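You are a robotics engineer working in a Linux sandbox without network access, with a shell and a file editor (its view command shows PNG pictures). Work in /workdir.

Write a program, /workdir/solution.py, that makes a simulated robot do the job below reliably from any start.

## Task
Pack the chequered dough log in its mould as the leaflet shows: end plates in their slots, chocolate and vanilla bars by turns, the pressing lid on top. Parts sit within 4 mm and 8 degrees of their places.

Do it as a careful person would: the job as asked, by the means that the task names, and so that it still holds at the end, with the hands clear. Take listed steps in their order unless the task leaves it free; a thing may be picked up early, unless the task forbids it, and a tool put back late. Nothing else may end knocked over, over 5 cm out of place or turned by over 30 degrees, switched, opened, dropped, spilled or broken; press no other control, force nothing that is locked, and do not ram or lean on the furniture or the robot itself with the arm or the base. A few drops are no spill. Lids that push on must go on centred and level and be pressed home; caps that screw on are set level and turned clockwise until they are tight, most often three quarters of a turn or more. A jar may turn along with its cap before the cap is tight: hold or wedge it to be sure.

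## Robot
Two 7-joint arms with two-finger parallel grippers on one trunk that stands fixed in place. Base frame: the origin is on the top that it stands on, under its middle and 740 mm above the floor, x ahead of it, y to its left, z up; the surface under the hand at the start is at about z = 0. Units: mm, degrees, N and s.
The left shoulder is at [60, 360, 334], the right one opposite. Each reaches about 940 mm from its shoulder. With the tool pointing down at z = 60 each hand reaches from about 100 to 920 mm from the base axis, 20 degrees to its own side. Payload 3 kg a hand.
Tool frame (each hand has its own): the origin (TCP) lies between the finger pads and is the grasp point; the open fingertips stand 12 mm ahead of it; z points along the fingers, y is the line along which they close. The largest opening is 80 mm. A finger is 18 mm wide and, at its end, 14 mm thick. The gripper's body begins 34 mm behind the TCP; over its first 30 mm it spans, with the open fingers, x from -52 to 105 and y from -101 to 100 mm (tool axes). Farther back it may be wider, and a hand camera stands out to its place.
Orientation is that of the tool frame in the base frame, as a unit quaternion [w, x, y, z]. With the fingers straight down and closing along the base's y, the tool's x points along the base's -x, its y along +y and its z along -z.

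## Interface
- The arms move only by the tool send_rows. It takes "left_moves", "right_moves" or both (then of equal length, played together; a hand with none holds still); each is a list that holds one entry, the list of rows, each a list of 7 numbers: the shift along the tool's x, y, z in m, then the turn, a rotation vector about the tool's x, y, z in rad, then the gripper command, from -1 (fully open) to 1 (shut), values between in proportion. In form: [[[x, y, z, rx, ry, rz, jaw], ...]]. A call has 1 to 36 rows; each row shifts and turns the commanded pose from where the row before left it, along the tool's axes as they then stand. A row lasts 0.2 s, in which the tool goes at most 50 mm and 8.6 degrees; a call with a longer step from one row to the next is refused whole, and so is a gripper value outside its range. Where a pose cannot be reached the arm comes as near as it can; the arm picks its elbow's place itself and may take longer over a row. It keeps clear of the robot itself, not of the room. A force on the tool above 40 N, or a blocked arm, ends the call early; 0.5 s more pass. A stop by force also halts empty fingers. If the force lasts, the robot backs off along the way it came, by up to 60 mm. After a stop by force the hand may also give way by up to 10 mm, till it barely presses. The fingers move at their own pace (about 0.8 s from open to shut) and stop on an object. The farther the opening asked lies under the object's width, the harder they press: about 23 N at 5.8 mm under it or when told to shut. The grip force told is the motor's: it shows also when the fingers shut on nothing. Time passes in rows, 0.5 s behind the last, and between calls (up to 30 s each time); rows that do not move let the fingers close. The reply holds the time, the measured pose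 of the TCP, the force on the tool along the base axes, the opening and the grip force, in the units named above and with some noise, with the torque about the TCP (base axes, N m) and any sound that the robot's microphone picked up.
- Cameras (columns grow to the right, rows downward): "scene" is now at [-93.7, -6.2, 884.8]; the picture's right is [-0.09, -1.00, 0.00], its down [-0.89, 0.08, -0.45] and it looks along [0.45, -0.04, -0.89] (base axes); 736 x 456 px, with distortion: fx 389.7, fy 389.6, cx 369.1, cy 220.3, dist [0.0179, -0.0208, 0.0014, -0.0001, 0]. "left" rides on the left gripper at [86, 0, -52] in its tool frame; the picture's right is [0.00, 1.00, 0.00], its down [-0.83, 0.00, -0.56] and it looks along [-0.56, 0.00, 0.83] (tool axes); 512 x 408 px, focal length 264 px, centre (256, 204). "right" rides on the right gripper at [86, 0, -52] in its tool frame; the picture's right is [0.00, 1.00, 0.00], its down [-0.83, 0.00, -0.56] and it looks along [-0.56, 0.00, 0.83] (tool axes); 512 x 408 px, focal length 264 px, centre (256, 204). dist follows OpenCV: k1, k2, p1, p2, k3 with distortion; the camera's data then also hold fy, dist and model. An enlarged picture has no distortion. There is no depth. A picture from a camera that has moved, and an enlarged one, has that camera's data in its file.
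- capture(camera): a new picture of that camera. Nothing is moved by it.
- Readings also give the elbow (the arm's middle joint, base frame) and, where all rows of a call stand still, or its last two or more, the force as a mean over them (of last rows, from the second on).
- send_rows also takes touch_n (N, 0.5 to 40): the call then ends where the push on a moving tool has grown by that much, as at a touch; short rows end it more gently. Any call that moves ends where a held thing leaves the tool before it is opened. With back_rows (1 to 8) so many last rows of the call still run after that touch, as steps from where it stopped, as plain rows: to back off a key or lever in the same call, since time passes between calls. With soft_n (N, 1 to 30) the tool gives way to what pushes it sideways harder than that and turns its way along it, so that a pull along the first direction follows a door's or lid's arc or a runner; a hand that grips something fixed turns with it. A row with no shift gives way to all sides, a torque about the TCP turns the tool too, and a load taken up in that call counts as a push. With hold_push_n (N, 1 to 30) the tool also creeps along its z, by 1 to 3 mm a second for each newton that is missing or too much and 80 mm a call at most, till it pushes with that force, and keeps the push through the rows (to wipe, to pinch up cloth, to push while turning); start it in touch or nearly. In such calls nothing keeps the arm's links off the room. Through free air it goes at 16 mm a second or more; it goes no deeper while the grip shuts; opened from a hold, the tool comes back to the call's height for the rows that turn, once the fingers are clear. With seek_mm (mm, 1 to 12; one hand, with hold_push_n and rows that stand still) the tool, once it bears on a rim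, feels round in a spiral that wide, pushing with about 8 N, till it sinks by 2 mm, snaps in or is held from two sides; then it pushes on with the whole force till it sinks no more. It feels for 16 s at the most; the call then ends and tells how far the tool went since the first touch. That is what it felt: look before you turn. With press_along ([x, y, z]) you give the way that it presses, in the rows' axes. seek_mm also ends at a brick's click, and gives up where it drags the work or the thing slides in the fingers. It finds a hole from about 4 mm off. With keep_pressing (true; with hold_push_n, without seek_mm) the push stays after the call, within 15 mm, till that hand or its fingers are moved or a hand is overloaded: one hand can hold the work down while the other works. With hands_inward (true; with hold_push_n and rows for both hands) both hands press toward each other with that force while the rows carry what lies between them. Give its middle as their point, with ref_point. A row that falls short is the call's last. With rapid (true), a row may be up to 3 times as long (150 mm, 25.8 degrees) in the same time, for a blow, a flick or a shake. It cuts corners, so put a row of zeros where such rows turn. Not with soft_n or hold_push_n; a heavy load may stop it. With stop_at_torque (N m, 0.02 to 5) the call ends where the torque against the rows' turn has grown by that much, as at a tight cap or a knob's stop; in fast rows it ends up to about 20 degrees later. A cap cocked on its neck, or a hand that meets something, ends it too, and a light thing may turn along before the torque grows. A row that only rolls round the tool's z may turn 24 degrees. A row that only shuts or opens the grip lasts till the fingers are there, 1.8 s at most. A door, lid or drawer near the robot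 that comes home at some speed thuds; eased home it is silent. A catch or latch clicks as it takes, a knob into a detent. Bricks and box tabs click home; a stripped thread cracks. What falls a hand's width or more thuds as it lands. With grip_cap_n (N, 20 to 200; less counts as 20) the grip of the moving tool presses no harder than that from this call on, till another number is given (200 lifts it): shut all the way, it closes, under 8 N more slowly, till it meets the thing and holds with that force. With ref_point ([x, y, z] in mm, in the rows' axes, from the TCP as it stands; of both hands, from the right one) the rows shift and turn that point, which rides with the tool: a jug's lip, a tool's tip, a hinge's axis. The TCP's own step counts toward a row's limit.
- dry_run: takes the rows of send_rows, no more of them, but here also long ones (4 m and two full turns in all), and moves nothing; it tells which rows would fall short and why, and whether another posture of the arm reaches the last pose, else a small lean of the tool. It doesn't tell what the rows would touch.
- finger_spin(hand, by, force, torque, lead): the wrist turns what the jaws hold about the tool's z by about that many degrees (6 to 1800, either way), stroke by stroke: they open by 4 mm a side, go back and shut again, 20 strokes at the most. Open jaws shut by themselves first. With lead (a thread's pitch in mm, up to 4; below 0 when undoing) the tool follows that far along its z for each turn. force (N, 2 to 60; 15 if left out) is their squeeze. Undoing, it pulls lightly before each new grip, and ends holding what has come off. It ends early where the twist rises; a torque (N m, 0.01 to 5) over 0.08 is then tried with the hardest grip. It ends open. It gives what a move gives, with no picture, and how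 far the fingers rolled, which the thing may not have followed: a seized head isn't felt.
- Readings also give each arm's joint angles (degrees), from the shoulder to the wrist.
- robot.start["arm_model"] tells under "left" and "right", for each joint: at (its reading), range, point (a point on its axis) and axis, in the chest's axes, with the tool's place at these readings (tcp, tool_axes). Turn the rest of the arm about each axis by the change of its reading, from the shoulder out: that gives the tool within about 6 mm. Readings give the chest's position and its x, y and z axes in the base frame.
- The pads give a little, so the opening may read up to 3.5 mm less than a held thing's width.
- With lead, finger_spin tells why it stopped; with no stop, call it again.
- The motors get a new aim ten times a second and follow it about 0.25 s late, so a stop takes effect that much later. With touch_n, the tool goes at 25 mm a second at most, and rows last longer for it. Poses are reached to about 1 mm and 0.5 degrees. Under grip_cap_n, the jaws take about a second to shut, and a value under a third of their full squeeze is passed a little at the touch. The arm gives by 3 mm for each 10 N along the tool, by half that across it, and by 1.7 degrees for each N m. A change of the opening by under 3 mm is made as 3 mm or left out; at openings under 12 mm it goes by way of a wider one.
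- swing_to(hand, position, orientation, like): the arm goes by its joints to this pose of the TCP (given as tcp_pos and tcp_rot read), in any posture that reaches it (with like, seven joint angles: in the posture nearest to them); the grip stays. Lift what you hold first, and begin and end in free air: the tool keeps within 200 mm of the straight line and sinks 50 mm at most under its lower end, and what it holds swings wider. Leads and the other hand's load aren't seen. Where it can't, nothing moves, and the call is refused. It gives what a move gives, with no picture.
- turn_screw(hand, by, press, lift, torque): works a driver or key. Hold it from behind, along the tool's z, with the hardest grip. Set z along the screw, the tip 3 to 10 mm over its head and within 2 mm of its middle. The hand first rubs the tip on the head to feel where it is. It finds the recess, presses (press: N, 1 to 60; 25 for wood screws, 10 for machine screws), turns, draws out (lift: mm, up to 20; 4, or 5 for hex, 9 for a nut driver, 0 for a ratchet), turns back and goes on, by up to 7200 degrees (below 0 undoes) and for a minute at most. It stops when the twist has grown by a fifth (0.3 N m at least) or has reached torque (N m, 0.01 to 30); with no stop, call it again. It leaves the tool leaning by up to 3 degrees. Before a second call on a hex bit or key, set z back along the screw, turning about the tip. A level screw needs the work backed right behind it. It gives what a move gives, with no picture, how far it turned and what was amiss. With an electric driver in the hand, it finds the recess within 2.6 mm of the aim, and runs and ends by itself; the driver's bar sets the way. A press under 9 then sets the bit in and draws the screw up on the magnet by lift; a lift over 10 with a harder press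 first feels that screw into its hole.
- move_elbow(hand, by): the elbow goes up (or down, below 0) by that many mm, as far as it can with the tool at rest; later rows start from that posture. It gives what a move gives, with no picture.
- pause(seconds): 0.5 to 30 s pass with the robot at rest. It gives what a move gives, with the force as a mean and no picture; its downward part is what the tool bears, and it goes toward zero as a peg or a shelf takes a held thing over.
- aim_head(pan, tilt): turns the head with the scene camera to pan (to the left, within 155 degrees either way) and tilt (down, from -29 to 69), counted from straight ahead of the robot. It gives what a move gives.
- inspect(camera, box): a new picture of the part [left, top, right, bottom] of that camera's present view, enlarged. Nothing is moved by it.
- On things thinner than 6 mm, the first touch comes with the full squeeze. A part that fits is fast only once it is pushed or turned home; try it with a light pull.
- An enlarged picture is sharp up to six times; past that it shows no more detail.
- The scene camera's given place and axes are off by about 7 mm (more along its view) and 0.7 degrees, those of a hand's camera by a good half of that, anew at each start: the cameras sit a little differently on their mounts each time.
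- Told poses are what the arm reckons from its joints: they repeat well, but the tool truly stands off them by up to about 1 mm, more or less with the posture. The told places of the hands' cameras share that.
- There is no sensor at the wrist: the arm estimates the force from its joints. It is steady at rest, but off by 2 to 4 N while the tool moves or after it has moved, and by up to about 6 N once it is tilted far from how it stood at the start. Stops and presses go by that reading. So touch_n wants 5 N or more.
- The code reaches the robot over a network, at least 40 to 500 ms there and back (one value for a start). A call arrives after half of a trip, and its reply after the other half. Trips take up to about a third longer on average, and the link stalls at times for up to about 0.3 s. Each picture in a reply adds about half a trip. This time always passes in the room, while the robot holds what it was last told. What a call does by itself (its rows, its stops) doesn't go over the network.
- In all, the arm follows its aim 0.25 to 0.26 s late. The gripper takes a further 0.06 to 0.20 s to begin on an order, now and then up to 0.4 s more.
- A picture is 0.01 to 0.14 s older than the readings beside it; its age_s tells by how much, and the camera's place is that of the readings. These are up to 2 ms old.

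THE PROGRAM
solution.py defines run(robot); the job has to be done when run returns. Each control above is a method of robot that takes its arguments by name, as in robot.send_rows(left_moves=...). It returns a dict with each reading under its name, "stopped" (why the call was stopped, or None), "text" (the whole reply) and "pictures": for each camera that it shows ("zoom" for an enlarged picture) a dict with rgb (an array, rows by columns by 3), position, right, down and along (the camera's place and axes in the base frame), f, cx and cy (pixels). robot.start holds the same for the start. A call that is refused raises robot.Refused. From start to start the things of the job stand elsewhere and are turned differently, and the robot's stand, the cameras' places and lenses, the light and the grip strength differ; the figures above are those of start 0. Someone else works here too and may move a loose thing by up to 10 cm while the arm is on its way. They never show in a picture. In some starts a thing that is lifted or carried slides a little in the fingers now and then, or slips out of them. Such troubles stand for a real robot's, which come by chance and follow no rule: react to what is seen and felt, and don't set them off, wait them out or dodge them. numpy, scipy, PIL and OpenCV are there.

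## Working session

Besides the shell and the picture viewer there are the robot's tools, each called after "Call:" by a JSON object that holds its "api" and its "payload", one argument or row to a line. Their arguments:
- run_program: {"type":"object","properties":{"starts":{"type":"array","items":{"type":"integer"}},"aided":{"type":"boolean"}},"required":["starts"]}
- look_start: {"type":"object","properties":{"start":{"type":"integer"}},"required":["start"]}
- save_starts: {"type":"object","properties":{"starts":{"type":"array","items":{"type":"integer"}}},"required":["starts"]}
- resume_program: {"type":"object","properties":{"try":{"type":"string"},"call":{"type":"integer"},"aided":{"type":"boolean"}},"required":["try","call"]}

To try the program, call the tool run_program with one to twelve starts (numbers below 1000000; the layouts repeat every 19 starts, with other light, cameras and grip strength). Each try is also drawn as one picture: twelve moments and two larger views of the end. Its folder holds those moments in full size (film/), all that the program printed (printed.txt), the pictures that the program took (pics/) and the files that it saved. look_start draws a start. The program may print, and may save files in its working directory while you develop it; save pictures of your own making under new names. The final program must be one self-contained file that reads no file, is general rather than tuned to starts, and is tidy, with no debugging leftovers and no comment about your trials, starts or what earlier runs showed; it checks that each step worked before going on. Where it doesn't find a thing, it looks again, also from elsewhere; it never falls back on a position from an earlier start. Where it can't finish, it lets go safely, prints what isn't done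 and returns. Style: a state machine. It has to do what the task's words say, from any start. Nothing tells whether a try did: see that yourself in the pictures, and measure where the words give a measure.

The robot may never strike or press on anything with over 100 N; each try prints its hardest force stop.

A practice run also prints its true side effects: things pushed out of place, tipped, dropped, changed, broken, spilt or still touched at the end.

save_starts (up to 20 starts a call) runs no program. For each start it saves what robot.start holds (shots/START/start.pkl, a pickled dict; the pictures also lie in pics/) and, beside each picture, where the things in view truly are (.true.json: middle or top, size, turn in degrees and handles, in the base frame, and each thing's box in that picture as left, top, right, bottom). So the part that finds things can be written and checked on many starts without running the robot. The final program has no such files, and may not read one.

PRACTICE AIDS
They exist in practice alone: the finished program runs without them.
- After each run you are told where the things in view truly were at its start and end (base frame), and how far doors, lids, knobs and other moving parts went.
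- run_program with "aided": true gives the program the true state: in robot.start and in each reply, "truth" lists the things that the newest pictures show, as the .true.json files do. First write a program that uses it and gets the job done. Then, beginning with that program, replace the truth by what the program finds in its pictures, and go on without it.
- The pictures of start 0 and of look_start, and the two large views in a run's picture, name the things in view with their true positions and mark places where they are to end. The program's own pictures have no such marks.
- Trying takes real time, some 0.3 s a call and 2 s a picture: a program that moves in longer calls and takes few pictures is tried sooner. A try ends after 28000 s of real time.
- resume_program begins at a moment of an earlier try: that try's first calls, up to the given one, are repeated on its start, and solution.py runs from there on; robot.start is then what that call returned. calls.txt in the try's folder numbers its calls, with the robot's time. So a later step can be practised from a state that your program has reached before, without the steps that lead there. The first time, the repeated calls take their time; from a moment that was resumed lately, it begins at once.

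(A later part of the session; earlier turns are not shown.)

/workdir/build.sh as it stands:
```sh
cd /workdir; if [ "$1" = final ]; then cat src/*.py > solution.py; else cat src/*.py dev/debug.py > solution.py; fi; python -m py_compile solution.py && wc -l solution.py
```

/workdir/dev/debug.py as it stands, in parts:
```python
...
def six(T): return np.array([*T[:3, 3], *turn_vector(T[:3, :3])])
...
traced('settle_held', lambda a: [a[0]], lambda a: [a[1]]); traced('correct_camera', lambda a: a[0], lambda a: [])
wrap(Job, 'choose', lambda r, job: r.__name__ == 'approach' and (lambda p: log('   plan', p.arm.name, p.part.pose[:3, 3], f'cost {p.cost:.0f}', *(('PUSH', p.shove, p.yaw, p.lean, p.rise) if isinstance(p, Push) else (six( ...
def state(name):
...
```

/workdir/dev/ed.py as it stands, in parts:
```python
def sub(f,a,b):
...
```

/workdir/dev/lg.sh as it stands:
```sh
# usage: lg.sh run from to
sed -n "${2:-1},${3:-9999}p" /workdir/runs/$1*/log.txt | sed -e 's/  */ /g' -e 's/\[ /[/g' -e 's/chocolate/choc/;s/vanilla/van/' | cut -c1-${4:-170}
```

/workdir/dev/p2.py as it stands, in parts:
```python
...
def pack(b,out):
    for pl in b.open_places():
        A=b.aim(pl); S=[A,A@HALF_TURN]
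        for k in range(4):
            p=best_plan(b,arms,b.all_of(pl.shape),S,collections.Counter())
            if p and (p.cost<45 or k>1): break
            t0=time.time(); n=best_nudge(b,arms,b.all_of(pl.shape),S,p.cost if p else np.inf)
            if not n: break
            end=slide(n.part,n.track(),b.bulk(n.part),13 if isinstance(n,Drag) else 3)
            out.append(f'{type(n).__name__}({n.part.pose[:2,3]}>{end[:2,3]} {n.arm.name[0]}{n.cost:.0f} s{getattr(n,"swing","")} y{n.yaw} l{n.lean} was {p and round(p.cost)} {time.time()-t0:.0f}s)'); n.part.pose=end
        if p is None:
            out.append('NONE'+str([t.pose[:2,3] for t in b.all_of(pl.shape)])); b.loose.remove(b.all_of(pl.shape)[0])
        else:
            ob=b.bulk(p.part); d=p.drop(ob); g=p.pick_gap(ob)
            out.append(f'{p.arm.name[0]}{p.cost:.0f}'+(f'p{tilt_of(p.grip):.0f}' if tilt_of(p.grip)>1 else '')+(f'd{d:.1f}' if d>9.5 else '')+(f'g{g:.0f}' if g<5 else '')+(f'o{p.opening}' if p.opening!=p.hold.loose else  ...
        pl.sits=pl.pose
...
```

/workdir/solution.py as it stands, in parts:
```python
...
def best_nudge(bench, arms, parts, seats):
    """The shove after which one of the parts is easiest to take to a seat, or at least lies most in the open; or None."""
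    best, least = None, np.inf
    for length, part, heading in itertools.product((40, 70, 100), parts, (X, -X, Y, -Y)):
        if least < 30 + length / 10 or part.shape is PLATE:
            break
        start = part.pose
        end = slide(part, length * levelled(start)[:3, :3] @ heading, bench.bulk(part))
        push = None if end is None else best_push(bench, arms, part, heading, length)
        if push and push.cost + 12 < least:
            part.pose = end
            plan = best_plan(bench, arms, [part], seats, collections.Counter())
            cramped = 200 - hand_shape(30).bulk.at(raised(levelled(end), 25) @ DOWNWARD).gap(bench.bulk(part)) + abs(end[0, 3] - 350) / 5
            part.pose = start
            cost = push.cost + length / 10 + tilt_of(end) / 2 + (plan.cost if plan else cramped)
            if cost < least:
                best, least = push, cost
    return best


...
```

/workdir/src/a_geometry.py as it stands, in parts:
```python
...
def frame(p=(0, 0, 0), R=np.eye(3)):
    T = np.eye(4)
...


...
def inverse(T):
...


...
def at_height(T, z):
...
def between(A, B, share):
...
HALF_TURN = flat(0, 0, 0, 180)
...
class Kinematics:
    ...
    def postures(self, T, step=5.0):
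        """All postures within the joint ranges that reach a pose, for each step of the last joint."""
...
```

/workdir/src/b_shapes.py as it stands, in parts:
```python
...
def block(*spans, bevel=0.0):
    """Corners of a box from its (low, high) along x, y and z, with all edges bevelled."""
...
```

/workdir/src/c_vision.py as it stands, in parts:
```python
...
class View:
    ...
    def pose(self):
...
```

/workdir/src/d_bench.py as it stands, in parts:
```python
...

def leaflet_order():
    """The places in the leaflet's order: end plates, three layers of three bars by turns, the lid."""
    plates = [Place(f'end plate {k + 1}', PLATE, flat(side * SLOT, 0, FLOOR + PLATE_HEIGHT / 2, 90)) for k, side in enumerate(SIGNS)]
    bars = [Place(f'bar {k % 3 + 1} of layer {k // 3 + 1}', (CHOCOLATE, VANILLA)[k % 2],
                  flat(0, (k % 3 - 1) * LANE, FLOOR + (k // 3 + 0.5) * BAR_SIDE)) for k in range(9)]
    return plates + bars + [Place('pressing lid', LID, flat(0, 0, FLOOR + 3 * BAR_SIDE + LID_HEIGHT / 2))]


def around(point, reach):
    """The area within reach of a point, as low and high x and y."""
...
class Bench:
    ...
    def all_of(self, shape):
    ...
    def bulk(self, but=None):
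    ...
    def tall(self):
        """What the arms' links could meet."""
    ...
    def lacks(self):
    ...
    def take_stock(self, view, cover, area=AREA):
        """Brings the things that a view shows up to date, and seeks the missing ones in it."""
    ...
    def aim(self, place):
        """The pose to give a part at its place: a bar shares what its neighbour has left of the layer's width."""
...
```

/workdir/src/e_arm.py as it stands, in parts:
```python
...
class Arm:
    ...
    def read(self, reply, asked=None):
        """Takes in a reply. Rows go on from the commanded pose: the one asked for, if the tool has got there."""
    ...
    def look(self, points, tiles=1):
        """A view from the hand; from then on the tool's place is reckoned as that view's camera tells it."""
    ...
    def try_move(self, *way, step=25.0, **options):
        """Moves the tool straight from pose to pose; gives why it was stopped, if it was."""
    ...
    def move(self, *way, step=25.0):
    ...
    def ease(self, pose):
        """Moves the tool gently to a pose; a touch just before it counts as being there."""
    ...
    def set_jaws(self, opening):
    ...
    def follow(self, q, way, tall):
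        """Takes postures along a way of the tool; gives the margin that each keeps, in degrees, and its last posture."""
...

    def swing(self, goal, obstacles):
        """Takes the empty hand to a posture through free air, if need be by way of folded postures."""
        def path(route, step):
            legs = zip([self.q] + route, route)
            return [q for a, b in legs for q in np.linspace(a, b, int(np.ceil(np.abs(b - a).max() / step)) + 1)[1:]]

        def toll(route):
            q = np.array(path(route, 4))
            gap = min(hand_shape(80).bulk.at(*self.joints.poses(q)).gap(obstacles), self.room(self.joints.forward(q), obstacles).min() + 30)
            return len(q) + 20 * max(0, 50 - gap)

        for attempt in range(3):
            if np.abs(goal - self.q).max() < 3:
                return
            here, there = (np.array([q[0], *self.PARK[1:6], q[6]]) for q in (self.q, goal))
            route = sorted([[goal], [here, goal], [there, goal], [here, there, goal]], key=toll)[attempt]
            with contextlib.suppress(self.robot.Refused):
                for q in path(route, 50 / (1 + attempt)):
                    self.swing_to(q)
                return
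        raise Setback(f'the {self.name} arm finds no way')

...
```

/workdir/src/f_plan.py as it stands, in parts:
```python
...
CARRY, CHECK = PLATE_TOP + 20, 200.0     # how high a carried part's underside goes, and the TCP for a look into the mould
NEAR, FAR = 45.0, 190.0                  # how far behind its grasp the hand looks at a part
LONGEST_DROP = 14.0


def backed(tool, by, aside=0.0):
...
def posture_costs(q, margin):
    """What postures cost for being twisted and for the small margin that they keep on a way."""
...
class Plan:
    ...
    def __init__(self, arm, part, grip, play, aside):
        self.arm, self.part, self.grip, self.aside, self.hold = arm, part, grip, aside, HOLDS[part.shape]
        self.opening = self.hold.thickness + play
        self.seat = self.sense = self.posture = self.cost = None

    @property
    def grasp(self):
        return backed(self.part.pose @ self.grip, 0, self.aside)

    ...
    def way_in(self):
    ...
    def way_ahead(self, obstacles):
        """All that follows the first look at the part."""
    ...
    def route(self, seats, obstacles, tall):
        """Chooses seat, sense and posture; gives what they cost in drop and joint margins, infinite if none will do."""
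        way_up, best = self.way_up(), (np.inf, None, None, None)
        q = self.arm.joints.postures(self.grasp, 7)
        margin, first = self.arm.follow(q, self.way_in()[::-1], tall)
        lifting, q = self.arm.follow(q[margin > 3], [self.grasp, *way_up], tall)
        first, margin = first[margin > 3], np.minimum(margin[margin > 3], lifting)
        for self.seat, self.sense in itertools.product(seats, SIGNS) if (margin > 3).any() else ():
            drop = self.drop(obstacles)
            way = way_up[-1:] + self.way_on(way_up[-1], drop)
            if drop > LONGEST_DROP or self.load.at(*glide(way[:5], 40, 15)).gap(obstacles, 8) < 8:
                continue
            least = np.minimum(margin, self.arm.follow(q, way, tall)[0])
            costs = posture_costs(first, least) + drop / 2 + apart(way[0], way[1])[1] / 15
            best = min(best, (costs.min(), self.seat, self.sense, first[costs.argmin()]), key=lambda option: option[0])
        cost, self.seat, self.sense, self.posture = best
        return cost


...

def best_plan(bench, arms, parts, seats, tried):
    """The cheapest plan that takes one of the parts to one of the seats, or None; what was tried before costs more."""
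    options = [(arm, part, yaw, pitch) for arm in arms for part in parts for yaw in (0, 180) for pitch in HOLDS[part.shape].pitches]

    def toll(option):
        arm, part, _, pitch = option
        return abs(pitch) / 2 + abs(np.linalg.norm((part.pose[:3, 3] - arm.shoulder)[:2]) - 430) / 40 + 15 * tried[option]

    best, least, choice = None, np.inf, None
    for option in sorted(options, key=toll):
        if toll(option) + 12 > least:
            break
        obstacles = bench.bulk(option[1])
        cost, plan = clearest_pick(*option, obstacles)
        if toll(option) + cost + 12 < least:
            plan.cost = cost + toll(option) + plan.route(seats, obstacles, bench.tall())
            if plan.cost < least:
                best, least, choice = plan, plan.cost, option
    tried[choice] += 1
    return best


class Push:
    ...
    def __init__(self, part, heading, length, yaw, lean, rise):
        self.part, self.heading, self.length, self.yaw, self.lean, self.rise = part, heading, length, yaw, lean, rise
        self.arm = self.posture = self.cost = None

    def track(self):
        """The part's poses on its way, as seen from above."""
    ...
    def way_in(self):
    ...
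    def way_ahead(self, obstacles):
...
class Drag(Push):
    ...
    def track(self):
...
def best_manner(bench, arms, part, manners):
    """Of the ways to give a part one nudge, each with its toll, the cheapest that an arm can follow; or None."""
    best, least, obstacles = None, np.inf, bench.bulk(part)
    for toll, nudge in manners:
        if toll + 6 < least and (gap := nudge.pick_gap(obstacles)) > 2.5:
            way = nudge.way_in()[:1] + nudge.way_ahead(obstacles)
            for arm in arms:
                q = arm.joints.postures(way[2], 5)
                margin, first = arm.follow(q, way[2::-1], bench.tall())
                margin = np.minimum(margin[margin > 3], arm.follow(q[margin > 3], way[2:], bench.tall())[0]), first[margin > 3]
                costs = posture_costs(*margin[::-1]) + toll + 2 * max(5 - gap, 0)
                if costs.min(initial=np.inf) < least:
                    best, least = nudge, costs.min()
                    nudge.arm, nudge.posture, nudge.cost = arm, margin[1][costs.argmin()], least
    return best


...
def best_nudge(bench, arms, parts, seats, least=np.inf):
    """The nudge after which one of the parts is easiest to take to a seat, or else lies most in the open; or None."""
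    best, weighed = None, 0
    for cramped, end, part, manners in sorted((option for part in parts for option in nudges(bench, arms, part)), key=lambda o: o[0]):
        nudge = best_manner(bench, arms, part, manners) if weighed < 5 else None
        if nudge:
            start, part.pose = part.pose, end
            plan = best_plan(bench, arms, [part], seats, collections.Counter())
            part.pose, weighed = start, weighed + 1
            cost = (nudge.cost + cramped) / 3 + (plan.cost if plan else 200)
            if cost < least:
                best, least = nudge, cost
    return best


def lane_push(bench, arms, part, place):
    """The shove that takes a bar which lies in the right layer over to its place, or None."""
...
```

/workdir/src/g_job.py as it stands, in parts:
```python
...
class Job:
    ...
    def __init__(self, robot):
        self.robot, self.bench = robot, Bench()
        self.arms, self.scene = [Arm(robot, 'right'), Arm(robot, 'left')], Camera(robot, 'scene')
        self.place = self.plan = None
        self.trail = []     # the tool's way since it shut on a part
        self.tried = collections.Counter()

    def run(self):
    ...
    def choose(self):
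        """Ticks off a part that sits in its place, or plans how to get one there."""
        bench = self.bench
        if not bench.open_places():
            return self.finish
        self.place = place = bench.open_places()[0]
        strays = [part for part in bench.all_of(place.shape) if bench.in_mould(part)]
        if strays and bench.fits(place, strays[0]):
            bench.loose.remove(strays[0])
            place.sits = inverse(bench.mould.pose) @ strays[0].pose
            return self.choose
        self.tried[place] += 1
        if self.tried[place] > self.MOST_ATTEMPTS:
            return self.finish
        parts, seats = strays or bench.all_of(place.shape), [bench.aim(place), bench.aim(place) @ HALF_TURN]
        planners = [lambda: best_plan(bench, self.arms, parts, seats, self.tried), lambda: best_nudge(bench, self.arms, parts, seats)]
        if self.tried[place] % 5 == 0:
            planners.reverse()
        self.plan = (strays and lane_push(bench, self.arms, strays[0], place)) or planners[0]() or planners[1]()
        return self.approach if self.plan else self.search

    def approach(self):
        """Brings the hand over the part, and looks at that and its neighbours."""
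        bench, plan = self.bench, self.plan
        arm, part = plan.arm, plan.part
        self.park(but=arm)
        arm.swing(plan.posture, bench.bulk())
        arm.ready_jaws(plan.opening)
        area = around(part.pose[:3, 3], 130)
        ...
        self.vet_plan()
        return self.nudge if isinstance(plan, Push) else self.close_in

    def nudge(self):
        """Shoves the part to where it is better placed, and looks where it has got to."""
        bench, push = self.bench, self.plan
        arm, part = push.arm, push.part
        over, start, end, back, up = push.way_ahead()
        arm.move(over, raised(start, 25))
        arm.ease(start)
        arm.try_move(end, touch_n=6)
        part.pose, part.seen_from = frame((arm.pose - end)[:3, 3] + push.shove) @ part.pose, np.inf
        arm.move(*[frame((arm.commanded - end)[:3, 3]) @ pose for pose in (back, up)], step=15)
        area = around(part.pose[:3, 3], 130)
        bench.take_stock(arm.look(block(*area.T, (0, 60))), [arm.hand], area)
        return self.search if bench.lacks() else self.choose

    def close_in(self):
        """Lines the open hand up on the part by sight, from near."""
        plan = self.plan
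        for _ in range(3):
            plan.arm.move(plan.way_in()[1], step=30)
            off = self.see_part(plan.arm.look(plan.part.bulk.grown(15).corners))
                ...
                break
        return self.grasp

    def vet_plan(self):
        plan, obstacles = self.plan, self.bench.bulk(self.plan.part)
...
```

```bash
cd /workdir && export OMP_NUM_THREADS=1 OPENBLAS_NUM_THREADS=1 && python - <<'EOF'
exec(open('dev/ed.py').read())
F='src/f_plan.py'
sub(F,'''        self.seat = self.sense = self.posture = self.cost = None
''','''        self.seat = self.sense = self.posture = self.cost = self.manner = None
''')
sub(F,'def best_plan(bench, arms, parts, seats, tried):','def best_plan(bench, arms, parts, seats):')
sub(F,"+ 15 * tried[option]","+ 15 * bench.tried[option]")
sub(F,"    best, least, choice = None, np.inf, None\n","    best, least = None, np.inf\n")
sub(F,'''                best, least, choice = plan, plan.cost, option
    tried[choice] += 1
''','''                best, least, plan.manner = plan, plan.cost, option
''')
sub(F,'''        self.arm = self.posture = self.cost = None
''','''        self.arm = self.posture = self.cost = self.manner = None
''')
sub(F,'''            way = nudge.way_in()[:1] + nudge.way_ahead(obstacles)
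            for arm in arms:
                q = arm.joints.postures(way[2], 5)
                margin, first = arm.follow(q, way[2::-1], bench.tall())
                margin = np.minimum(margin[margin > 3], arm.follow(q[margin > 3], way[2:], bench.tall())[0]), first[margin > 3]
                costs = posture_costs(*margin[::-1]) + toll + 2 * max(5 - gap, 0)
                if costs.min(initial=np.inf) < least:
                    best, least = nudge, costs.min()
                    nudge.arm, nudge.posture, nudge.cost = arm, margin[1][costs.argmin()], least
''','''            for arm in arms:
                manner = arm, part, nudge.yaw, str(nudge.lean)
                first, margin, _ = arm.through(nudge.way_in(), nudge.way_ahead(obstacles)[2:], bench.tall())
                costs = posture_costs(first, margin) + toll + 2 * max(5 - gap, 0) + 15 * bench.tried[manner]
                if costs.min(initial=np.inf) < least:
                    best, least = nudge, costs.min()
                    nudge.arm, nudge.posture, nudge.cost, nudge.manner = arm, first[costs.argmin()], least, manner
''')
sub(F,'''        q = self.arm.joints.postures(self.grasp, 7)
        margin, first = self.arm.follow(q, self.way_in()[::-1], tall)
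        lifting, q = self.arm.follow(q[margin > 3], [self.grasp, *way_up], tall)
        first, margin = first[margin > 3], np.minimum(margin[margin > 3], lifting)
''','''        first, margin, q = self.arm.through(self.way_in(), way_up, tall)
''')
sub(F,"seats, collections.Counter())","seats)")
sub('src/e_arm.py','''    def swing(self, goal, obstacles):''','''    def through(self, way_in, way_on, tall):
        """The postures in which the tool can come along one way and go on by another: the first, their margins, the last."""
        q = self.joints.postures(way_in[-1], 6)
        margin, first = self.follow(q, way_in[::-1], tall)
        onward, last = self.follow(q[margin > 3], way_in[-1:] + way_on, tall)
        return first[margin > 3], np.minimum(margin[margin > 3], onward), last

    def swing(self, goal, obstacles):''')
sub('src/d_bench.py',"leaflet_order()\n\n    def open","leaflet_order()\n        self.tried = collections.Counter()     # how often each place, and each manner of getting at a part, was tried\n\n    def open")
G='src/g_job.py'
sub(G,"        self.tried = collections.Counter()\n","")
sub(G,'''        self.tried[place] += 1
        if self.tried[place] > self.MOST_ATTEMPTS:
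            return self.finish
        parts, seats = strays or bench.all_of(place.shape), [bench.aim(place), bench.aim(place) @ HALF_TURN]
        planners = [lambda: best_plan(bench, self.arms, parts, seats, self.tried), lambda: best_nudge(bench, self.arms, parts, seats)]
        if self.tried[place] % 5 == 0:
            planners.reverse()
        self.plan = (strays and lane_push(bench, self.arms, strays[0], place)) or planners[0]() or planners[1]()
        return self.approach if self.plan else self.search
''','''        bench.tried[place] += 1
        if bench.tried[place] > self.MOST_ATTEMPTS:
            return self.finish
        parts, seats = strays or bench.all_of(place.shape), [bench.aim(place), bench.aim(place) @ HALF_TURN]
        plan = (strays and lane_push(bench, self.arms, strays[0], place)) or best_plan(bench, self.arms, parts, seats)
        if not plan or bench.tried[place] % 5 == 0:
            plan = best_nudge(bench, self.arms, parts, seats) or plan
        elif plan.cost > AWKWARD and bench.tried[place] < 3:
            plan = best_nudge(bench, self.arms, parts, seats, plan.cost) or plan
        if not plan:
            return self.search
        self.plan = plan
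        bench.tried[plan.manner] += 1
        return self.approach
''')
sub(F,"LONGEST_DROP = 14.0\n","LONGEST_DROP = 14.0\nAWKWARD = 45.0                           # the cost of a plan from which a nudge first may pay\n")
sub(G,"        return self.nudge if isinstance(plan, Push) else self.close_in\n","        return self.close_in\n")
s=open(G).read(); i=s.index('    def nudge(self):'); j=s.index('    def close_in'); s=s[:i]+s[j:]
s=s.replace('''                break
        return self.grasp
''','''                break
        return self.nudge if isinstance(plan, Push) else self.grasp
''').replace('''    def grasp(self):''','''    def nudge(self):
        """Shoves or drags the part to where it is better placed, and looks where it has got to."""
        bench, plan = self.bench, self.plan
        arm, part = plan.arm, plan.part
        near, start, *way, back, _ = plan.way_ahead(bench.bulk(part))
        arm.move(between(near, start, 0.5))
        arm.ease(start)
        arm.set_jaws(plan.shut)
        arm.try_move(*way, touch_n=7)
        arm.set_jaws(plan.opening)
        short = frame((*(arm.pose - way[-1])[:2, 3], 0))
        part.pose, part.seen_from = short @ plan.track()[-1], np.inf
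        back = arm.commanded @ inverse(way[-1]) @ back
        arm.move(back, at_height(back, CHECK), step=15)
        area = around(part.pose[:3, 3], 130)
        bench.take_stock(arm.look(block(*area.T, (0, 60))), [arm.hand], area)
        return self.search if bench.lacks() else self.choose

    def grasp(self):''').replace('"""Lines the open hand up on the part by sight, from near."""','"""Lines the hand up on the part by sight, from near."""')
open(G,'w').write(s)
sub('dev/p2.py',"S,collections.Counter())","S)")
sub('dev/p5.py',"S,collections.Counter())","S)")
sub('dev/debug.py',"('PUSH', p.shove, p.yaw, p.lean, p.rise)","(type(p).__name__, six(p.track()[-1]), p.yaw, p.lean, p.rise)")
EOF
sh build.sh; python dev/p2.py 2 16 | sed 's/  */ /g'
```

```text
1654 solution.py
2 b2 27 r3 r14 l2 l14 r14 l11 Push([270. 112.]>[273. 72.] r10 s y0 l[0. 0. 0.] was None 5s) r9 l17p10d10.0 Push([384. 270.]>[394. 171.] r5 s y-90 l[0. 0. 0.] was None 6s) l3 Drag([ 222. -423.]>[ 252. -415.] r33 s30 y0 l30 was None 13s) l33 r14 r17
16 b2 38 r3 r14 l8 l13 r14 l10 r15 l37g2o32 l37p20g2o32 Drag([ 216. -363.]>[ 282. -288.] l9 s0 y180 l-20 was None 23s) l13 Drag([247. 354.]>[337. 287.] r33 s30 y0 l-30 was None 11s) r14 r2
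```

Call:
{"api": "run_program", "payload": {
  "starts": [2,3,12,14,15,16],
  "aided": true
}}

```text
start 2: the program ran to its end; ended at 1105 s after 559 calls; force stops 0; side effects: none; picture: runs/024_start2/film.png
truly, at the start (base frame, mm): chocolate dough bar middle [270.0, 112.0, 9.0], turned -176.0 degrees; vanilla dough bar middle [222.0, -207.0, 19.0], turned -166.0 degrees; chocolate dough bar middle [304.0, 244.0, 19.0], turned -84.0 degrees; vanilla dough bar middle [289.0, -280.0, 19.0], turned 3.0 degrees; chocolate dough bar middle [353.0, 249.0, 19.0], turned -84.0 degrees; vanilla dough bar middle [291.0, -334.0, 19.0], turned 3.0 degrees; chocolate dough bar middle [384.0, 270.0, 19.0], turned -84.0 degrees; vanilla dough bar middle [222.0, -423.0, 9.0], turned -90.0 degrees; chocolate dough bar middle [462.0, 260.0, 19.0], turned -84.0 degrees; end plate middle [402.0, -357.0, 51.0], turned -87.0 degrees; end plate middle [462.0, -354.0, 51.0], turned -87.0 degrees; pressing lid middle [400.0, -227.0, 28.0], turned 95.0 degrees; leaflet middle [639.0, -43.0, 133.0], turned -96.0 degrees; mould parts board middle [360.0, -304.0, 12.0], turned -87.0 degrees; log mould middle [370.0, -50.0, 43.0], turned -90.0 degrees; dough bar board middle [353.0, 249.0, 5.0], turned -84.0 degrees
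truly, at the end (base frame, mm): chocolate dough bar middle [370.0, -49.0, 47.0], turned -90.0 degrees; vanilla dough bar middle [351.0, -52.0, 47.0], turned -90.0 degrees; chocolate dough bar middle [352.0, -52.0, 29.0], turned -90.0 degrees; chocolate dough bar middle [353.0, 249.0, 19.0], turned -84.0 degrees; vanilla dough bar middle [388.0, -50.0, 47.0], turned 90.0 degrees; chocolate dough bar middle [389.0, -51.0, 65.0], turned 90.0 degrees; vanilla dough bar middle [338.0, -430.0, 9.0], turned -2.0 degrees; end plate middle [371.0, 15.0, 61.0], turned 0.0 degrees; end plate middle [371.0, -115.0, 61.0], turned -180.0 degrees; pressing lid middle [400.0, -227.0, 28.0], turned 95.0 degrees
setback in close_in: the vanilla bar is no longer where it was
setback in close_in: the vanilla bar is no longer where it was
setback in close_in: the right hand has no room at the vanilla bar
setback in close_in: the right hand has no room at the vanilla bar
setback in close_in: the right hand has no room at the vanilla bar
setback in close_in: the right hand has no room at the vanilla bar
not done: bar 2 of layer 3, bar 3 of layer 3, pressing lid

start 3: the program ran to its end; ended at 1440 s after 700 calls; force stops 0; side effects: none; picture: runs/024_start3/film.png
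truly, at the start (base frame, mm): chocolate dough bar middle [204.0, 248.0, 9.0], turned -106.0 degrees; vanilla dough bar middle [255.0, -296.0, 18.0], turned 81.0 degrees; chocolate dough bar middle [297.0, 142.0, 19.0], turned -97.0 degrees; vanilla dough bar middle [306.0, -386.0, 19.0], turned 1.0 degrees; chocolate dough bar middle [346.0, 136.0, 19.0], turned -97.0 degrees; vanilla dough bar middle [307.0, -440.0, 19.0], turned 1.0 degrees; chocolate dough bar middle [396.0, 130.0, 19.0], turned -97.0 degrees; vanilla dough bar middle [308.0, -493.0, 19.0], turned 1.0 degrees; chocolate dough bar middle [402.0, 22.0, 19.0], turned -28.0 degrees; end plate middle [418.0, -465.0, 51.0], turned -89.0 degrees; end plate middle [478.0, -464.0, 51.0], turned -89.0 degrees; pressing lid middle [443.0, -354.0, 28.0], turned 1.0 degrees; mould parts board middle [376.0, -411.0, 12.0], turned -89.0 degrees; leaflet middle [635.0, -212.0, 133.0], turned -92.0 degrees; log mould middle [370.0, -150.0, 43.0], turned -90.0 degrees; dough bar board middle [346.0, 136.0, 5.0], turned -97.0 degrees
truly, at the end (base frame, mm): chocolate dough bar middle [204.0, 248.0, 9.0], turned -106.0 degrees; vanilla dough bar middle [389.0, -151.0, 47.0], turned 90.0 degrees; chocolate dough bar middle [351.0, -149.0, 29.0], turned -90.0 degrees; vanilla dough bar middle [370.0, -150.0, 29.0], turned -90.0 degrees; chocolate dough bar middle [370.0, -149.0, 47.0], turned -90.0 degrees; vanilla dough bar middle [307.0, -440.0, 19.0], turned 1.0 degrees; vanilla dough bar middle [308.0, -493.0, 19.0], turned 1.0 degrees; chocolate dough bar middle [376.0, -150.0, 65.0], turned 91.0 degrees; end plate middle [369.0, -85.0, 61.0], turned 0.0 degrees; end plate middle [370.0, -214.0, 61.0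], turned -180.0 degrees; pressing lid middle [443.0, -354.0, 28.0], turned 1.0 degrees
not done: bar 2 of layer 2, bar 3 of layer 2, bar 1 of layer 3, bar 2 of layer 3, bar 3 of layer 3, pressing lid

start 12: the program ran to its end; ended at 844 s after 503 calls; force stops 0; side effects: none; picture: runs/024_start12/film.png
truly, at the start (base frame, mm): chocolate dough bar middle [249.0, 284.0, 19.0], turned 69.0 degrees; vanilla dough bar middle [258.0, -208.0, 19.0], turned -34.0 degrees; chocolate dough bar middle [262.0, 152.0, 19.0], turned -6.0 degrees; vanilla dough bar middle [290.0, -283.0, 19.0], turned 0.0 degrees; chocolate dough bar middle [362.0, 204.0, 19.0], turned -92.0 degrees; vanilla dough bar middle [290.0, -337.0, 19.0], turned 0.0 degrees; chocolate dough bar middle [421.0, 245.0, 19.0], turned 90.0 degrees; vanilla dough bar middle [224.0, -420.0, 18.0], turned -138.0 degrees; chocolate dough bar middle [488.0, 134.0, 19.0], turned -79.0 degrees; end plate middle [400.0, -365.0, 51.0], turned -90.0 degrees; end plate middle [460.0, -365.0, 51.0], turned -90.0 degrees; pressing lid middle [449.0, -221.0, 28.0], turned 155.0 degrees; leaflet middle [636.0, -101.0, 133.0], turned -92.0 degrees; mould parts board middle [360.0, -310.0, 12.0], turned -90.0 degrees; log mould middle [370.0, -50.0, 43.0], turned -90.0 degrees
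truly, at the end (base frame, mm): chocolate dough bar middle [351.0, -50.0, 65.0], turned 90.0 degrees; vanilla dough bar middle [353.0, -50.0, 47.0], turned 90.0 degrees; chocolate dough bar middle [351.0, -50.0, 29.0], turned -90.0 degrees; vanilla dough bar middle [370.0, -51.0, 65.0], turned -90.0 degrees; end plate middle [370.0, 14.0, 61.0], turned 0.0 degrees; end plate middle [369.0, -114.0, 61.0], turned 0.0 degrees; pressing lid middle [370.0, -50.0, 92.0], turned 90.0 degrees
setback in approach: the left hand has no room at the vanilla bar
the log is packed

start 14: the program ran to its end; ended at 1315 s after 660 calls; force stops 0; side effects: none; picture: runs/024_start14/film.png
truly, at the start (base frame, mm): chocolate dough bar middle [256.0, 284.0, 19.0], turned -123.0 degrees; vanilla dough bar middle [238.0, -219.0, 19.0], turned 155.0 degrees; chocolate dough bar middle [312.0, 197.0, 19.0], turned -96.0 degrees; vanilla dough bar middle [290.0, -283.0, 19.0], turned 0.0 degrees; chocolate dough bar middle [362.0, 191.0, 19.0], turned -96.0 degrees; vanilla dough bar middle [298.0, -339.0, 19.0], turned 176.0 degrees; chocolate dough bar middle [411.0, 186.0, 19.0], turned -96.0 degrees; vanilla dough bar middle [255.0, -426.0, 18.0], turned -103.0 degrees; chocolate dough bar middle [501.0, 232.0, 18.0], turned -142.0 degrees; end plate middle [400.0, -365.0, 51.0], turned -90.0 degrees; end plate middle [460.0, -365.0, 51.0], turned -90.0 degrees; pressing lid middle [446.0, -226.0, 28.0], turned 9.0 degrees; leaflet middle [636.0, -65.0, 133.0], turned -88.0 degrees; mould parts board middle [360.0, -310.0, 12.0], turned -90.0 degrees; dough bar board middle [362.0, 191.0, 5.0], turned -96.0 degrees; log mould middle [370.0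, -50.0, 43.0], turned -90.0 degrees
truly, at the end (base frame, mm): chocolate dough bar middle [256.0, 284.0, 19.0], turned -123.0 degrees; vanilla dough bar middle [238.0, -219.0, 19.0], turned 156.0 degrees; chocolate dough bar middle [312.0, 197.0, 19.0], turned -96.0 degrees; vanilla dough bar middle [290.0, -283.0, 19.0], turned 0.0 degrees; chocolate dough bar middle [362.0, 191.0, 19.0], turned -96.0 degrees; vanilla dough bar middle [298.0, -339.0, 19.0], turned 176.0 degrees; chocolate dough bar middle [411.0, 186.0, 19.0], turned -96.0 degrees; vanilla dough bar middle [255.0, -426.0, 18.0], turned -103.0 degrees; chocolate dough bar middle [501.0, 232.0, 18.0], turned -142.0 degrees; end plate middle [402.0, -446.0, 44.0], turned 89.0 degrees; end plate middle [369.0, -114.0, 61.0], turned 0.0 degrees; pressing lid middle [446.0, -226.0, 28.0], turned 9.0 degrees
setback in bring: stopped in row 4 (right hand): the held thing left the tool; the commanded pose is now the measured one
not done: end plate 2, bar 1 of layer 1, bar 2 of layer 1, bar 3 of layer 1, bar 1 of layer 2, bar 2 of layer 2, bar 3 of layer 2, bar 1 of layer 3, bar 2 of layer 3, bar 3 of layer 3, pressing lid

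start 15: the program ran to its end; ended at 678 s after 370 calls; force stops 0; side effects: none; picture: runs/024_start15/film.png
truly, at the start (base frame, mm): chocolate dough bar middle [191.0, 244.0, 18.0], turned 74.0 degrees; vanilla dough bar middle [184.0, -35.0, 9.0], turned 4.0 degrees; chocolate dough bar middle [244.0, 401.0, 19.0], turned -55.0 degrees; vanilla dough bar middle [252.0, -137.0, 19.0], turned 1.0 degrees; chocolate dough bar middle [295.0, 287.0, 19.0], turned 150.0 degrees; vanilla dough bar middle [264.0, -191.0, 19.0], turned -169.0 degrees; chocolate dough bar middle [374.0, 434.0, 19.0], turned 73.0 degrees; vanilla dough bar middle [188.0, -255.0, 18.0], turned 22.0 degrees; chocolate dough bar middle [419.0, 281.0, 19.0], turned -102.0 degrees; end plate middle [364.0, -216.0, 51.0], turned -89.0 degrees; end plate middle [424.0, -215.0, 51.0], turned -89.0 degrees; pressing lid middle [394.0, -67.0, 28.0], turned 25.0 degrees; leaflet middle [580.0, 84.0, 133.0], turned -90.0 degrees; dough bar board middle [308.0, 369.0, 5.0], turned -86.0 degrees; log mould middle [320.0, 100.0, 43.0], turned -90.0 degrees
truly, at the end (base frame, mm): chocolate dough bar middle [191.0, 244.0, 18.0], turned 74.0 degrees; vanilla dough bar middle [184.0, -35.0, 9.0], turned 4.0 degrees; chocolate dough bar middle [244.0, 401.0, 19.0], turned -55.0 degrees; vanilla dough bar middle [252.0, -137.0, 19.0], turned 1.0 degrees; chocolate dough bar middle [295.0, 287.0, 19.0], turned 150.0 degrees; vanilla dough bar middle [264.0, -191.0, 19.0], turned -169.0 degrees; chocolate dough bar middle [374.0, 434.0, 19.0], turned 73.0 degrees; vanilla dough bar middle [188.0, -255.0, 18.0], turned 22.0 degrees; chocolate dough bar middle [419.0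, 281.0, 19.0], turned -102.0 degrees; end plate middle [321.0, 165.0, 61.0], turned 0.0 degrees; end plate middle [320.0, 36.0, 61.0], turned 0.0 degrees; pressing lid middle [394.0, -67.0, 28.0], turned 25.0 degrees
setback in grasp: the chocolate bar has slipped
setback in grasp: the chocolate bar has slipped
setback in grasp: the chocolate bar has slipped
setback in grasp: the chocolate bar has slipped
setback in close_in: the chocolate bar is no longer where it was
setback in grasp: the chocolate bar has slipped
setback in grasp: the chocolate bar has slipped
setback in grasp: the chocolate bar has slipped
setback in grasp: the chocolate bar has slipped
setback in close_in: the chocolate bar is no longer where it was
not done: bar 1 of layer 1, bar 2 of layer 1, bar 3 of layer 1, bar 1 of layer 2, bar 2 of layer 2, bar 3 of layer 2, bar 1 of layer 3, bar 2 of layer 3, bar 3 of layer 3, pressing lid

start 16: the program ran to its end; ended at 834 s after 459 calls; force stops 0; side effects: none; picture: runs/024_start16/film.png
truly, at the start (base frame, mm): chocolate dough bar middle [247.0, 354.0, 19.0], turned 98.0 degrees; vanilla dough bar middle [309.0, -181.0, 19.0], turned -6.0 degrees; chocolate dough bar middle [310.0, 258.0, 19.0], turned -98.0 degrees; vanilla dough bar middle [303.0, -233.0, 19.0], turned -6.0 degrees; chocolate dough bar middle [367.0, 256.0, 19.0], turned -89.0 degrees; vanilla dough bar middle [297.0, -287.0, 19.0], turned -6.0 degrees; chocolate dough bar middle [419.0, 261.0, 19.0], turned -105.0 degrees; vanilla dough bar middle [216.0, -363.0, 17.0], turned 49.0 degrees; chocolate dough bar middle [472.0, 244.0, 19.0], turned -104.0 degrees; end plate middle [403.0, -327.0, 51.0], turned -96.0 degrees; end plate middle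 [463.0, -334.0, 51.0], turned -96.0 degrees; pressing lid middle [448.0, -203.0, 28.0], turned 117.0 degrees; mould parts board middle [370.0, -268.0, 12.0], turned -96.0 degrees; leaflet middle [632.0, 33.0, 133.0], turned -89.0 degrees; dough bar board middle [359.0, 251.0, 5.0], turned -98.0 degrees; log mould middle [370.0, 0.0, 43.0], turned -90.0 degrees
truly, at the end (base frame, mm): chocolate dough bar middle [351.0, 0.0, 65.0], turned 90.0 degrees; vanilla dough bar middle [352.0, -1.0, 47.0], turned 90.0 degrees; chocolate dough bar middle [351.0, 1.0, 29.0], turned -90.0 degrees; vanilla dough bar middle [389.0, 0.0, 47.0], turned 90.0 degrees; chocolate dough bar middle [389.0, -2.0, 29.0], turned -90.0 degrees; vanilla dough bar middle [369.0, 0.0, 65.0], turned 90.0 degrees; chocolate dough bar middle [389.0, 1.0, 65.0], turned -90.0 degrees; end plate middle [370.0, 65.0, 61.0], turned 0.0 degrees; end plate middle [371.0, -64.0, 61.0], turned 180.0 degrees; pressing lid middle [370.0, 1.0, 92.0], turned 90.0 degrees
setback in close_in: the vanilla bar is no longer where it was
the log is packed
```

```bash
cd /workdir; ls runs | tail -8; grep -n 'plan \|!!' runs/024_start15/log.txt | cut -c1-150 | sed 's/  */ /g'; n=$(grep -n '!!' runs/024_start15/log.txt | head -1 | cut -d: -f1); sh dev/lg.sh 024_start15 $((n-22)) $((n+1)) 190
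```

```text
023_start0
023_start1
024_start12
024_start14
024_start15
024_start16
024_start2
024_start3
52: plan right [ 425.8 -215.4 50.9] cost 4 [ 0. 0. 33. 0. 0. 0.] 15 0
94: plan right [ 363.2 -216.9 50.9] cost 18 [ 0. 0. 33. 0. 0. 180.] 15 0
135: plan right [292. 285.3 27. ] cost 10 [ 0. 0. 13.5 0. 0. 0. ] 28 0
161: !! Setback('the chocolate bar has slipped')
177: plan right [292. 285.3 27. ] cost 10 [ 0. 0. 13.5 0. 0. 0. ] 28 0
197: !! Setback('the chocolate bar has slipped')
213: plan right [292. 285.3 27. ] cost 10 [ 0. 0. 13.5 0. 0. 0. ] 28 0
233: !! Setback('the chocolate bar has slipped')
249: plan right [292. 285.3 27. ] cost 10 [ 0. 0. 13.5 0. 0. 0. ] 28 0
269: !! Setback('the chocolate bar has slipped')
285: plan left [426.1 285. 9. ] cost 11 Push [440.5 353.6 9. 0. -0. 78.1] -90 [12. 0. 0.] -4.0
297: !! Setback('the chocolate bar is no longer where it was')
307: plan right [292. 285.4 27. ] cost 10 [ 0. 0. 13.5 0. 0. 0. ] 28 0
327: !! Setback('the chocolate bar has slipped')
343: plan right [292.1 285.3 27. ] cost 10 [ 0. 0. 13.5 0. 0. 0. ] 28 0
363: !! Setback('the chocolate bar has slipped')
379: plan right [292. 285.3 27. ] cost 10 [ 0. 0. 13.5 0. 0. 0. ] 28 0
399: !! Setback('the chocolate bar has slipped')
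415: plan right [292. 285.3 27. ] cost 10 [ 0. 0. 13.5 0. 0. 0. ] 28 0
435: !! Setback('the chocolate bar has slipped')
451: plan left [426.3 285. 9. ] cost 11 Push [440.3 353.6 9. 0. -0.1 78.5] -90 [12. 0. 0.] -4.0
463: !! Setback('the chocolate bar is no longer where it was')
 #102 r to [271.9 251. 230.4] off [-0.3 -0.1 0.2] [0. -0.2 0. ] F [-1.0, -1.6, -1.2] w 28.1 0.0
 v103 settle choc bar 0.90 at [297.8 283.2 27. ] moved [-6. -1.1 0. -0.1 0. 0.3] err [2.8 -3.8 8. ] 0.2 tilt 0.1/0 
 v103 fit board 0.00 at [321.7 -163.5 -0.1] moved [0. 0. 0. 0. 0. 0.] err [13.7 -532.5 -5.1] -2.3 tilt 0.0/0 
 v103 fit board 0.00 at [553.5 -648.2 0. ] moved [0. 0. 0. 0. 0. 0.] err [245.5 -1017.2 -5. ] -4.1 tilt 0.0/0 
 dry every row is in reach
close_in #104 t=197 cpu=52 bar 1 of layer 1
 #105 r to [297.7 283.2 85.5] off [0.3 0.3 0.7] [0.1 0. -0.2] F [-1.4, -0.7, -1.6] w 28.1 0.1
 v106 settle choc bar 0.77 at [292.1 287.4 26.9] moved [7. -0.8 -0.1 0.1 -0. 0.4] err [-2.9 0.4 7.9] 0.6 tilt 0.0/0 
 dry every row is in reach
 #108 r to [292.1 287.4 85.4] off [0.1 0.4 0.3] [0.3 -0.1 -0.2] F [-1.0, -0.9, -0.4] w 28.1 0.2
 v109 settle choc bar 0.77 at [296.1 285.7 26.9] moved [-4.3 -0.5 -0. -0. 0. -0.2] err [1.1 -1.3 7.9] 0.4 tilt 0.0/0 
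 dry every row is in reach
 #111 r to [296.1 285.8 85.4] off [-0.6 0.3 0.5] [0.3 -0. 0. ] F [-1.1, -1.3, -0.5] w 28.1 0.0
 v112 settle choc bar 0.71 at [292.6 287.5 26.9] moved [3.9 0.2 0. -0. 0. 0.3] err [-2.4 0.5 7.9] 0.7 tilt 0.0/0 
 dry every row is in reach
grasp #113 t=206 cpu=54 bar 1 of layer 1
 #114 r to [292.6 287.5 64.4] off [-0.1 0.3 -0.1] [0.2 0.1 -0.3] F [-1.1, -1.8, -0.3] w 28.1 0.0
 #115 r to [292.6 287.5 40.4] off [0. -0.1 -0.2] [0.1 -0. -0.3] F [-0.9, -0.8, -1.7] w 28.1 0.0
 #116 r to [292.6 287.5 40.4] off [0. -0.1 -0.1] [0.2 -0. 0.4] F [-0.9, -1.0, -0.6] w 17.0 0.1
 #117 r to [292.6 287.4 60.3] off [-0.2 -0.3 -0.7] [0. -0. 0.1] F [-1.0, -1.0, -1.4] w 17.0 0.2
 #118 r to [292.6 287.4 144.4] off [0.1 0.4 0.1] [0.1 -0. 0.1] F [-0.7, -2.2, -2.0] w 17.0 0.1
 v119 settle_held choc bar 0.24 at [323.1 271.5 146.9] moved [-34.8 -0. 15.4 0.1 36. 0. ] err [28.1 -15.5 127.9] 0.9 tilt 36.0/0 
 !! Setback('the choc bar has slipped')
recover #119 t=215 cpu=56 bar 1 of layer 1
```

```bash
cd /workdir && sh dev/lg.sh 024_start15 1 52 170; ls runs/024_start15/v*.jpg | head -5
```

```text
get_bearings #0 t=0 cpu=1 None
 v9 settle mould 0.85 at [323. 125.9 1.8] moved [-4.1 7. 1.8 -0. -0. 0.6] 
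 v9 settle leaflet 0.63 at [486. 112.7 7.2] moved [3.5 -5.9 7.2 -0. 0. 2.6] 
 #12 swing right [-47. -31. 105. 123. 37. 55. 116.] off 1.4
 #13 r to [323. 125.9 220. ] off [-0.2 -0.1 -0.7] [0. -0.2 -0. ] F [-1.3, -2.9, -0.6] w 79.9 0.1
 #15 r to [323. 125.9 160. ] off [0.3 0.7 -1.1] [0. 0.2 0.1] F [-0.6, 0.0, -1.3] w 79.9 0.2
 #17 r to [323. 125.9 170. ] off [-0.1 -0.8 0.1] [-0.1 0.2 0.2] F [0.4, -2.0, -1.3] w 79.9 0.0
 v14 correct_camera mould 0.90 at [320.3 99.3 -0. ] moved [-26.7 3. -1.8 0. 0. -0.4] err [0.3 -0.7 -0. ] 0.2 tilt 0.0/0 [4.3 1.3 6.8 -0.1 0. -0.1]
 #23 swing left [-2. -31. 51. 158. 33. 48. -59.] off 2.3
 #24 l to [320.3 99.3 220. ] off [0.2 0.1 -0.1] [-0.4 0.3 0.4] F [-0.8, -1.4, 0.2] w 79.9 0.0
 #26 l to [320.3 99.3 160. ] off [-0.2 0.1 0.1] [0. -0.1 0.5] F [-0.3, -0.7, -1.2] w 79.9 0.1
 #28 l to [320.3 99.3 170. ] off [-0.6 -0.2 0.4] [-0.2 -0.1 -0.1] F [0.1, -1.2, -0.4] w 79.9 0.1
 v25 correct_camera mould 0.93 at [321.1 100.2 -0. ] moved [1. -0.9 -0. -0. 0. -0.3] err [1.1 0.2 -0. ] -0.0 tilt 0.0/0 [4.5 0.4 -5.8 0.3 -0. -0.1]
 v9 correct_camera mould 0.88 at [321.1 100.2 -0. ] moved [0. -0. -0. 0. -0. 0.] err [1.1 0.2 -0. ] -0.0 tilt 0.0/0 [5.3 1.3 -1.3 -0.1 1.2 0.4]
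 v9 settle leaflet 0.53 at [487.2 83.9 0.1] moved [28.8 0.9 -7. -0. -0. -0.3] 
 v9 settle board 0.80 at [325.4 -163. -0.1] moved [0.9 -1.5 -0.1 0. 0. -3.5] err [2.4 -1. -12.1] 0.5 tilt 0.0/0 
 v9 settle board 0.29 at [318. 365. -0.] moved [-5.7 -2. -0. 0. 0. -2. ] err [10. -4. -5.] 74.0 tilt 0.0/0 
 v9 settle board 0.55 at [553.8 -648.3 0. ] moved [-4.3 -1.8 0. -0. -0. -0.1] err [230.8 -486.3 -12. ] -1.1 tilt 0.0/0 
 v9 settle board 0.35 at [120. 605.7 -0. ] moved [1.7 -0. -0. 0. 0. -0.3] err [-188. 236.7 -5. ] -4.3 tilt 0.0/0 
 v9 settle board 0.20 at [355. -314.2 -0. ] moved [-5.8 5.5 -0. 0. -0. -0.3] err [32. -152.2 -12. ] 3.7 tilt 0.0/0 
 v9 settle board 0.19 at [119.1 294.3 -0. ] moved [0.8 2.3 -0. -0. -0. 0.8] err [-188.9 -74.7 -5. ] -53.2 tilt 0.0/0 
 v9 settle board 0.15 at [284.9 147.3 -0. ] moved [2.5 2. -0. 0. -0. 1.6] err [-23.1 -221.7 -5. ] 62.6 tilt 0.0/0 
 v9 settle end plate 1.00 at [425.8 -215.4 50.9] moved [5. 3.7 -0. 0. 0. -4.2] err [1.8 -0.4 -0.1] 0.8 tilt 0.0/0 
 v9 settle end plate 0.91 at [367.1 -217.5 50.9] moved [2.8 2.6 -0. 0. 0. -5.5] err [3.1 -1.5 -0.1] -0.5 tilt 0.0/0 
 v9 settle van bar 1.00 at [189.1 -255.6 18.1] moved [0.4 4.5 9.1 -1.8 -7.7 5.5] err [1.1 -0.6 0.1] -0.4 tilt 7.9/9 
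 v9 settle van bar 0.98 at [184.5 -34.8 9. ] moved [1.5 1.2 -0. 0. 0. 3.5] err [0.5 0.2 -0. ] -0.5 tilt 0.0/90 
 v9 settle van bar 1.00 at [265.1 -190.8 18.9] moved [-2. -0.5 -0. 0. 0. 2.6] err [1.1 0.2 -0.1] -0.4 tilt 0.0/0 
 v9 settle van bar 0.91 at [252.6 -137.3 18.9] moved [-0.4 3.7 -0. -0. -0. 1.1] err [0.6 -0.3 -0.1] 0.1 tilt 0.0/0 
 v9 settle choc bar 1.00 at [300. 291.4 9. ] moved [-5.2 -0.9 0. -0. 0. -2.4] err [5. 4.4 -10. ] -0.4 tilt 0.0/0 
 v9 settle choc bar 0.98 at [379.8 440. 9. ] moved [0.2 -0.7 0. -0. -0.1 1.5] err [5.8 6. -10. ] 0.5 tilt 0.1/0 
 v9 settle choc bar 0.97 at [426.1 285. 9. ] moved [0.7 -5.2 0. -0. -0. 6.1] err [7.1 4. -10. ] 0.1 tilt 0.0/0 
 v9 settle choc bar 0.71 at [195.6 250.3 9. ] moved [1.9 -5.3 0. 0. -0. 8.7] err [4.6 6.3 -9. ] -1.3 tilt 0.0/9 
 v9 settle choc bar 0.50 at [181. -188.1 15.8] moved [1.9 2.1 6.8 -33.5 0.7 2.3] err [-10. -432.1 -2.2] 16.0 tilt 33.5/9 
 v9 settle choc bar 0.48 at [250.9 123.1 9. ] moved [5. 2.3 -0. 0. -0. 2.1] err [59.9 -120.9 -9. ] 16.1 tilt 0.0/9 
 v9 settle choc bar 0.46 at [273.9 370.6 9. ] moved [0.5 -0.3 0. 0. 0. -3. ] err [29.9 -30.4 -10. ] 0.0 tilt 0.0/0 
 v9 settle choc bar 0.43 at [463.1 -63.5 17.5] moved [-6.7 6.7 8.5 33.7 -2.3 6.1] err [44.1 -344.5 -1.5] 15.1 tilt 33.8/0 
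 v9 settle choc bar 0.30 at [137.3 -258.1 9. ] moved [-2.6 3.2 0. 0. 0. -3. ] err [-53.7 -502.1 -9. ] -53.0 tilt 0.0/9 
 v9 settle choc bar 0.39 at [261. 539.9 9. ] moved [1.9 -1. 0. -0. -0. 1.6] err [17. 138.9 -10. ] -35.4 tilt 0.0/0 
 v9 settle choc bar -1.00 at [162. -22. 9.] moved [0. 0. 0. 0. 0. 0.] err [-29. -266. -9.] -66.0 tilt 0.0/9 
 v9 settle choc bar 0.42 at [394.3 -28.8 14.8] moved [-5.1 2.5 5.8 -10.6 4.1 0.3] err [-24.7 -309.8 -4.2] -54.1 tilt 11.3/0 
 v9 settle choc bar 0.42 at [465.9 233.8 9. ] moved [3.9 -2.8 0. 0. -0. 2.1] err [46.9 -47.2 -10. ] 12.1 tilt 0.0/0 
 v9 settle choc bar 0.45 at [179.4 -105.3 15.3] moved [8.1 2.8 6.3 -33.5 -0.4 -4.1] err [-11.6 -349.3 -2.7] 18.2 tilt 33.5/9 
 v9 settle choc bar 0.41 at [406. -661.6 9. ] moved [4.4 1.1 -0. -0. 0. 1.6] err [215. -905.6 -9. ] 15.6 tilt 0.0/9 
 v9 settle choc bar 0.47 at [467.6 12.4 9. ] moved [-0.6 2.4 0. -0. -0. 2.3] err [48.6 -268.6 -10. ] 12.3 tilt 0.0/0 
 v9 settle pressing lid 0.74 at [395.6 -67.4 27.9] moved [5.5 -1.4 -0. 0.1 0. 4.7] err [1.6 -0.4 -0.1] -0.3 tilt 0.1/0 
search #29 t=51 cpu=39 None
 v37 fit board 0.92 at [325.3 -163. -0.1] moved [-0. 0.1 -0. 0. 0. 0. ] 
 v37 fit board 0.54 at [553.5 -648.2 0. ] moved [0.1 0.3 -0. 0. 0. 0. ] 
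 v37 settle choc bar 0.96 at [292. 285.3 27. ] moved [2.3 2. -0. 0. -0. -2.1] err [-3. -1.7 8. ] -0.1 tilt 0.0/0 
 v37 settle choc bar 0.97 at [370.1 431. 27. ] moved [-2.5 1.2 -0. 0. -0. 1.2] err [-3.9 -3. 8. ] 0.2 tilt 0.0/0 
choose #37 t=88 cpu=45 None
 plan right [425.8 -215.4 50.9] cost 4 [0. 0. 33. 0. 0. 0.] 15 0
runs/024_start15/v009.jpg
runs/024_start15/v014.jpg
runs/024_start15/v025.jpg
runs/024_start15/v037.jpg
runs/024_start15/v042.jpg
```

View /workdir/runs/024_start15/v009.jpg

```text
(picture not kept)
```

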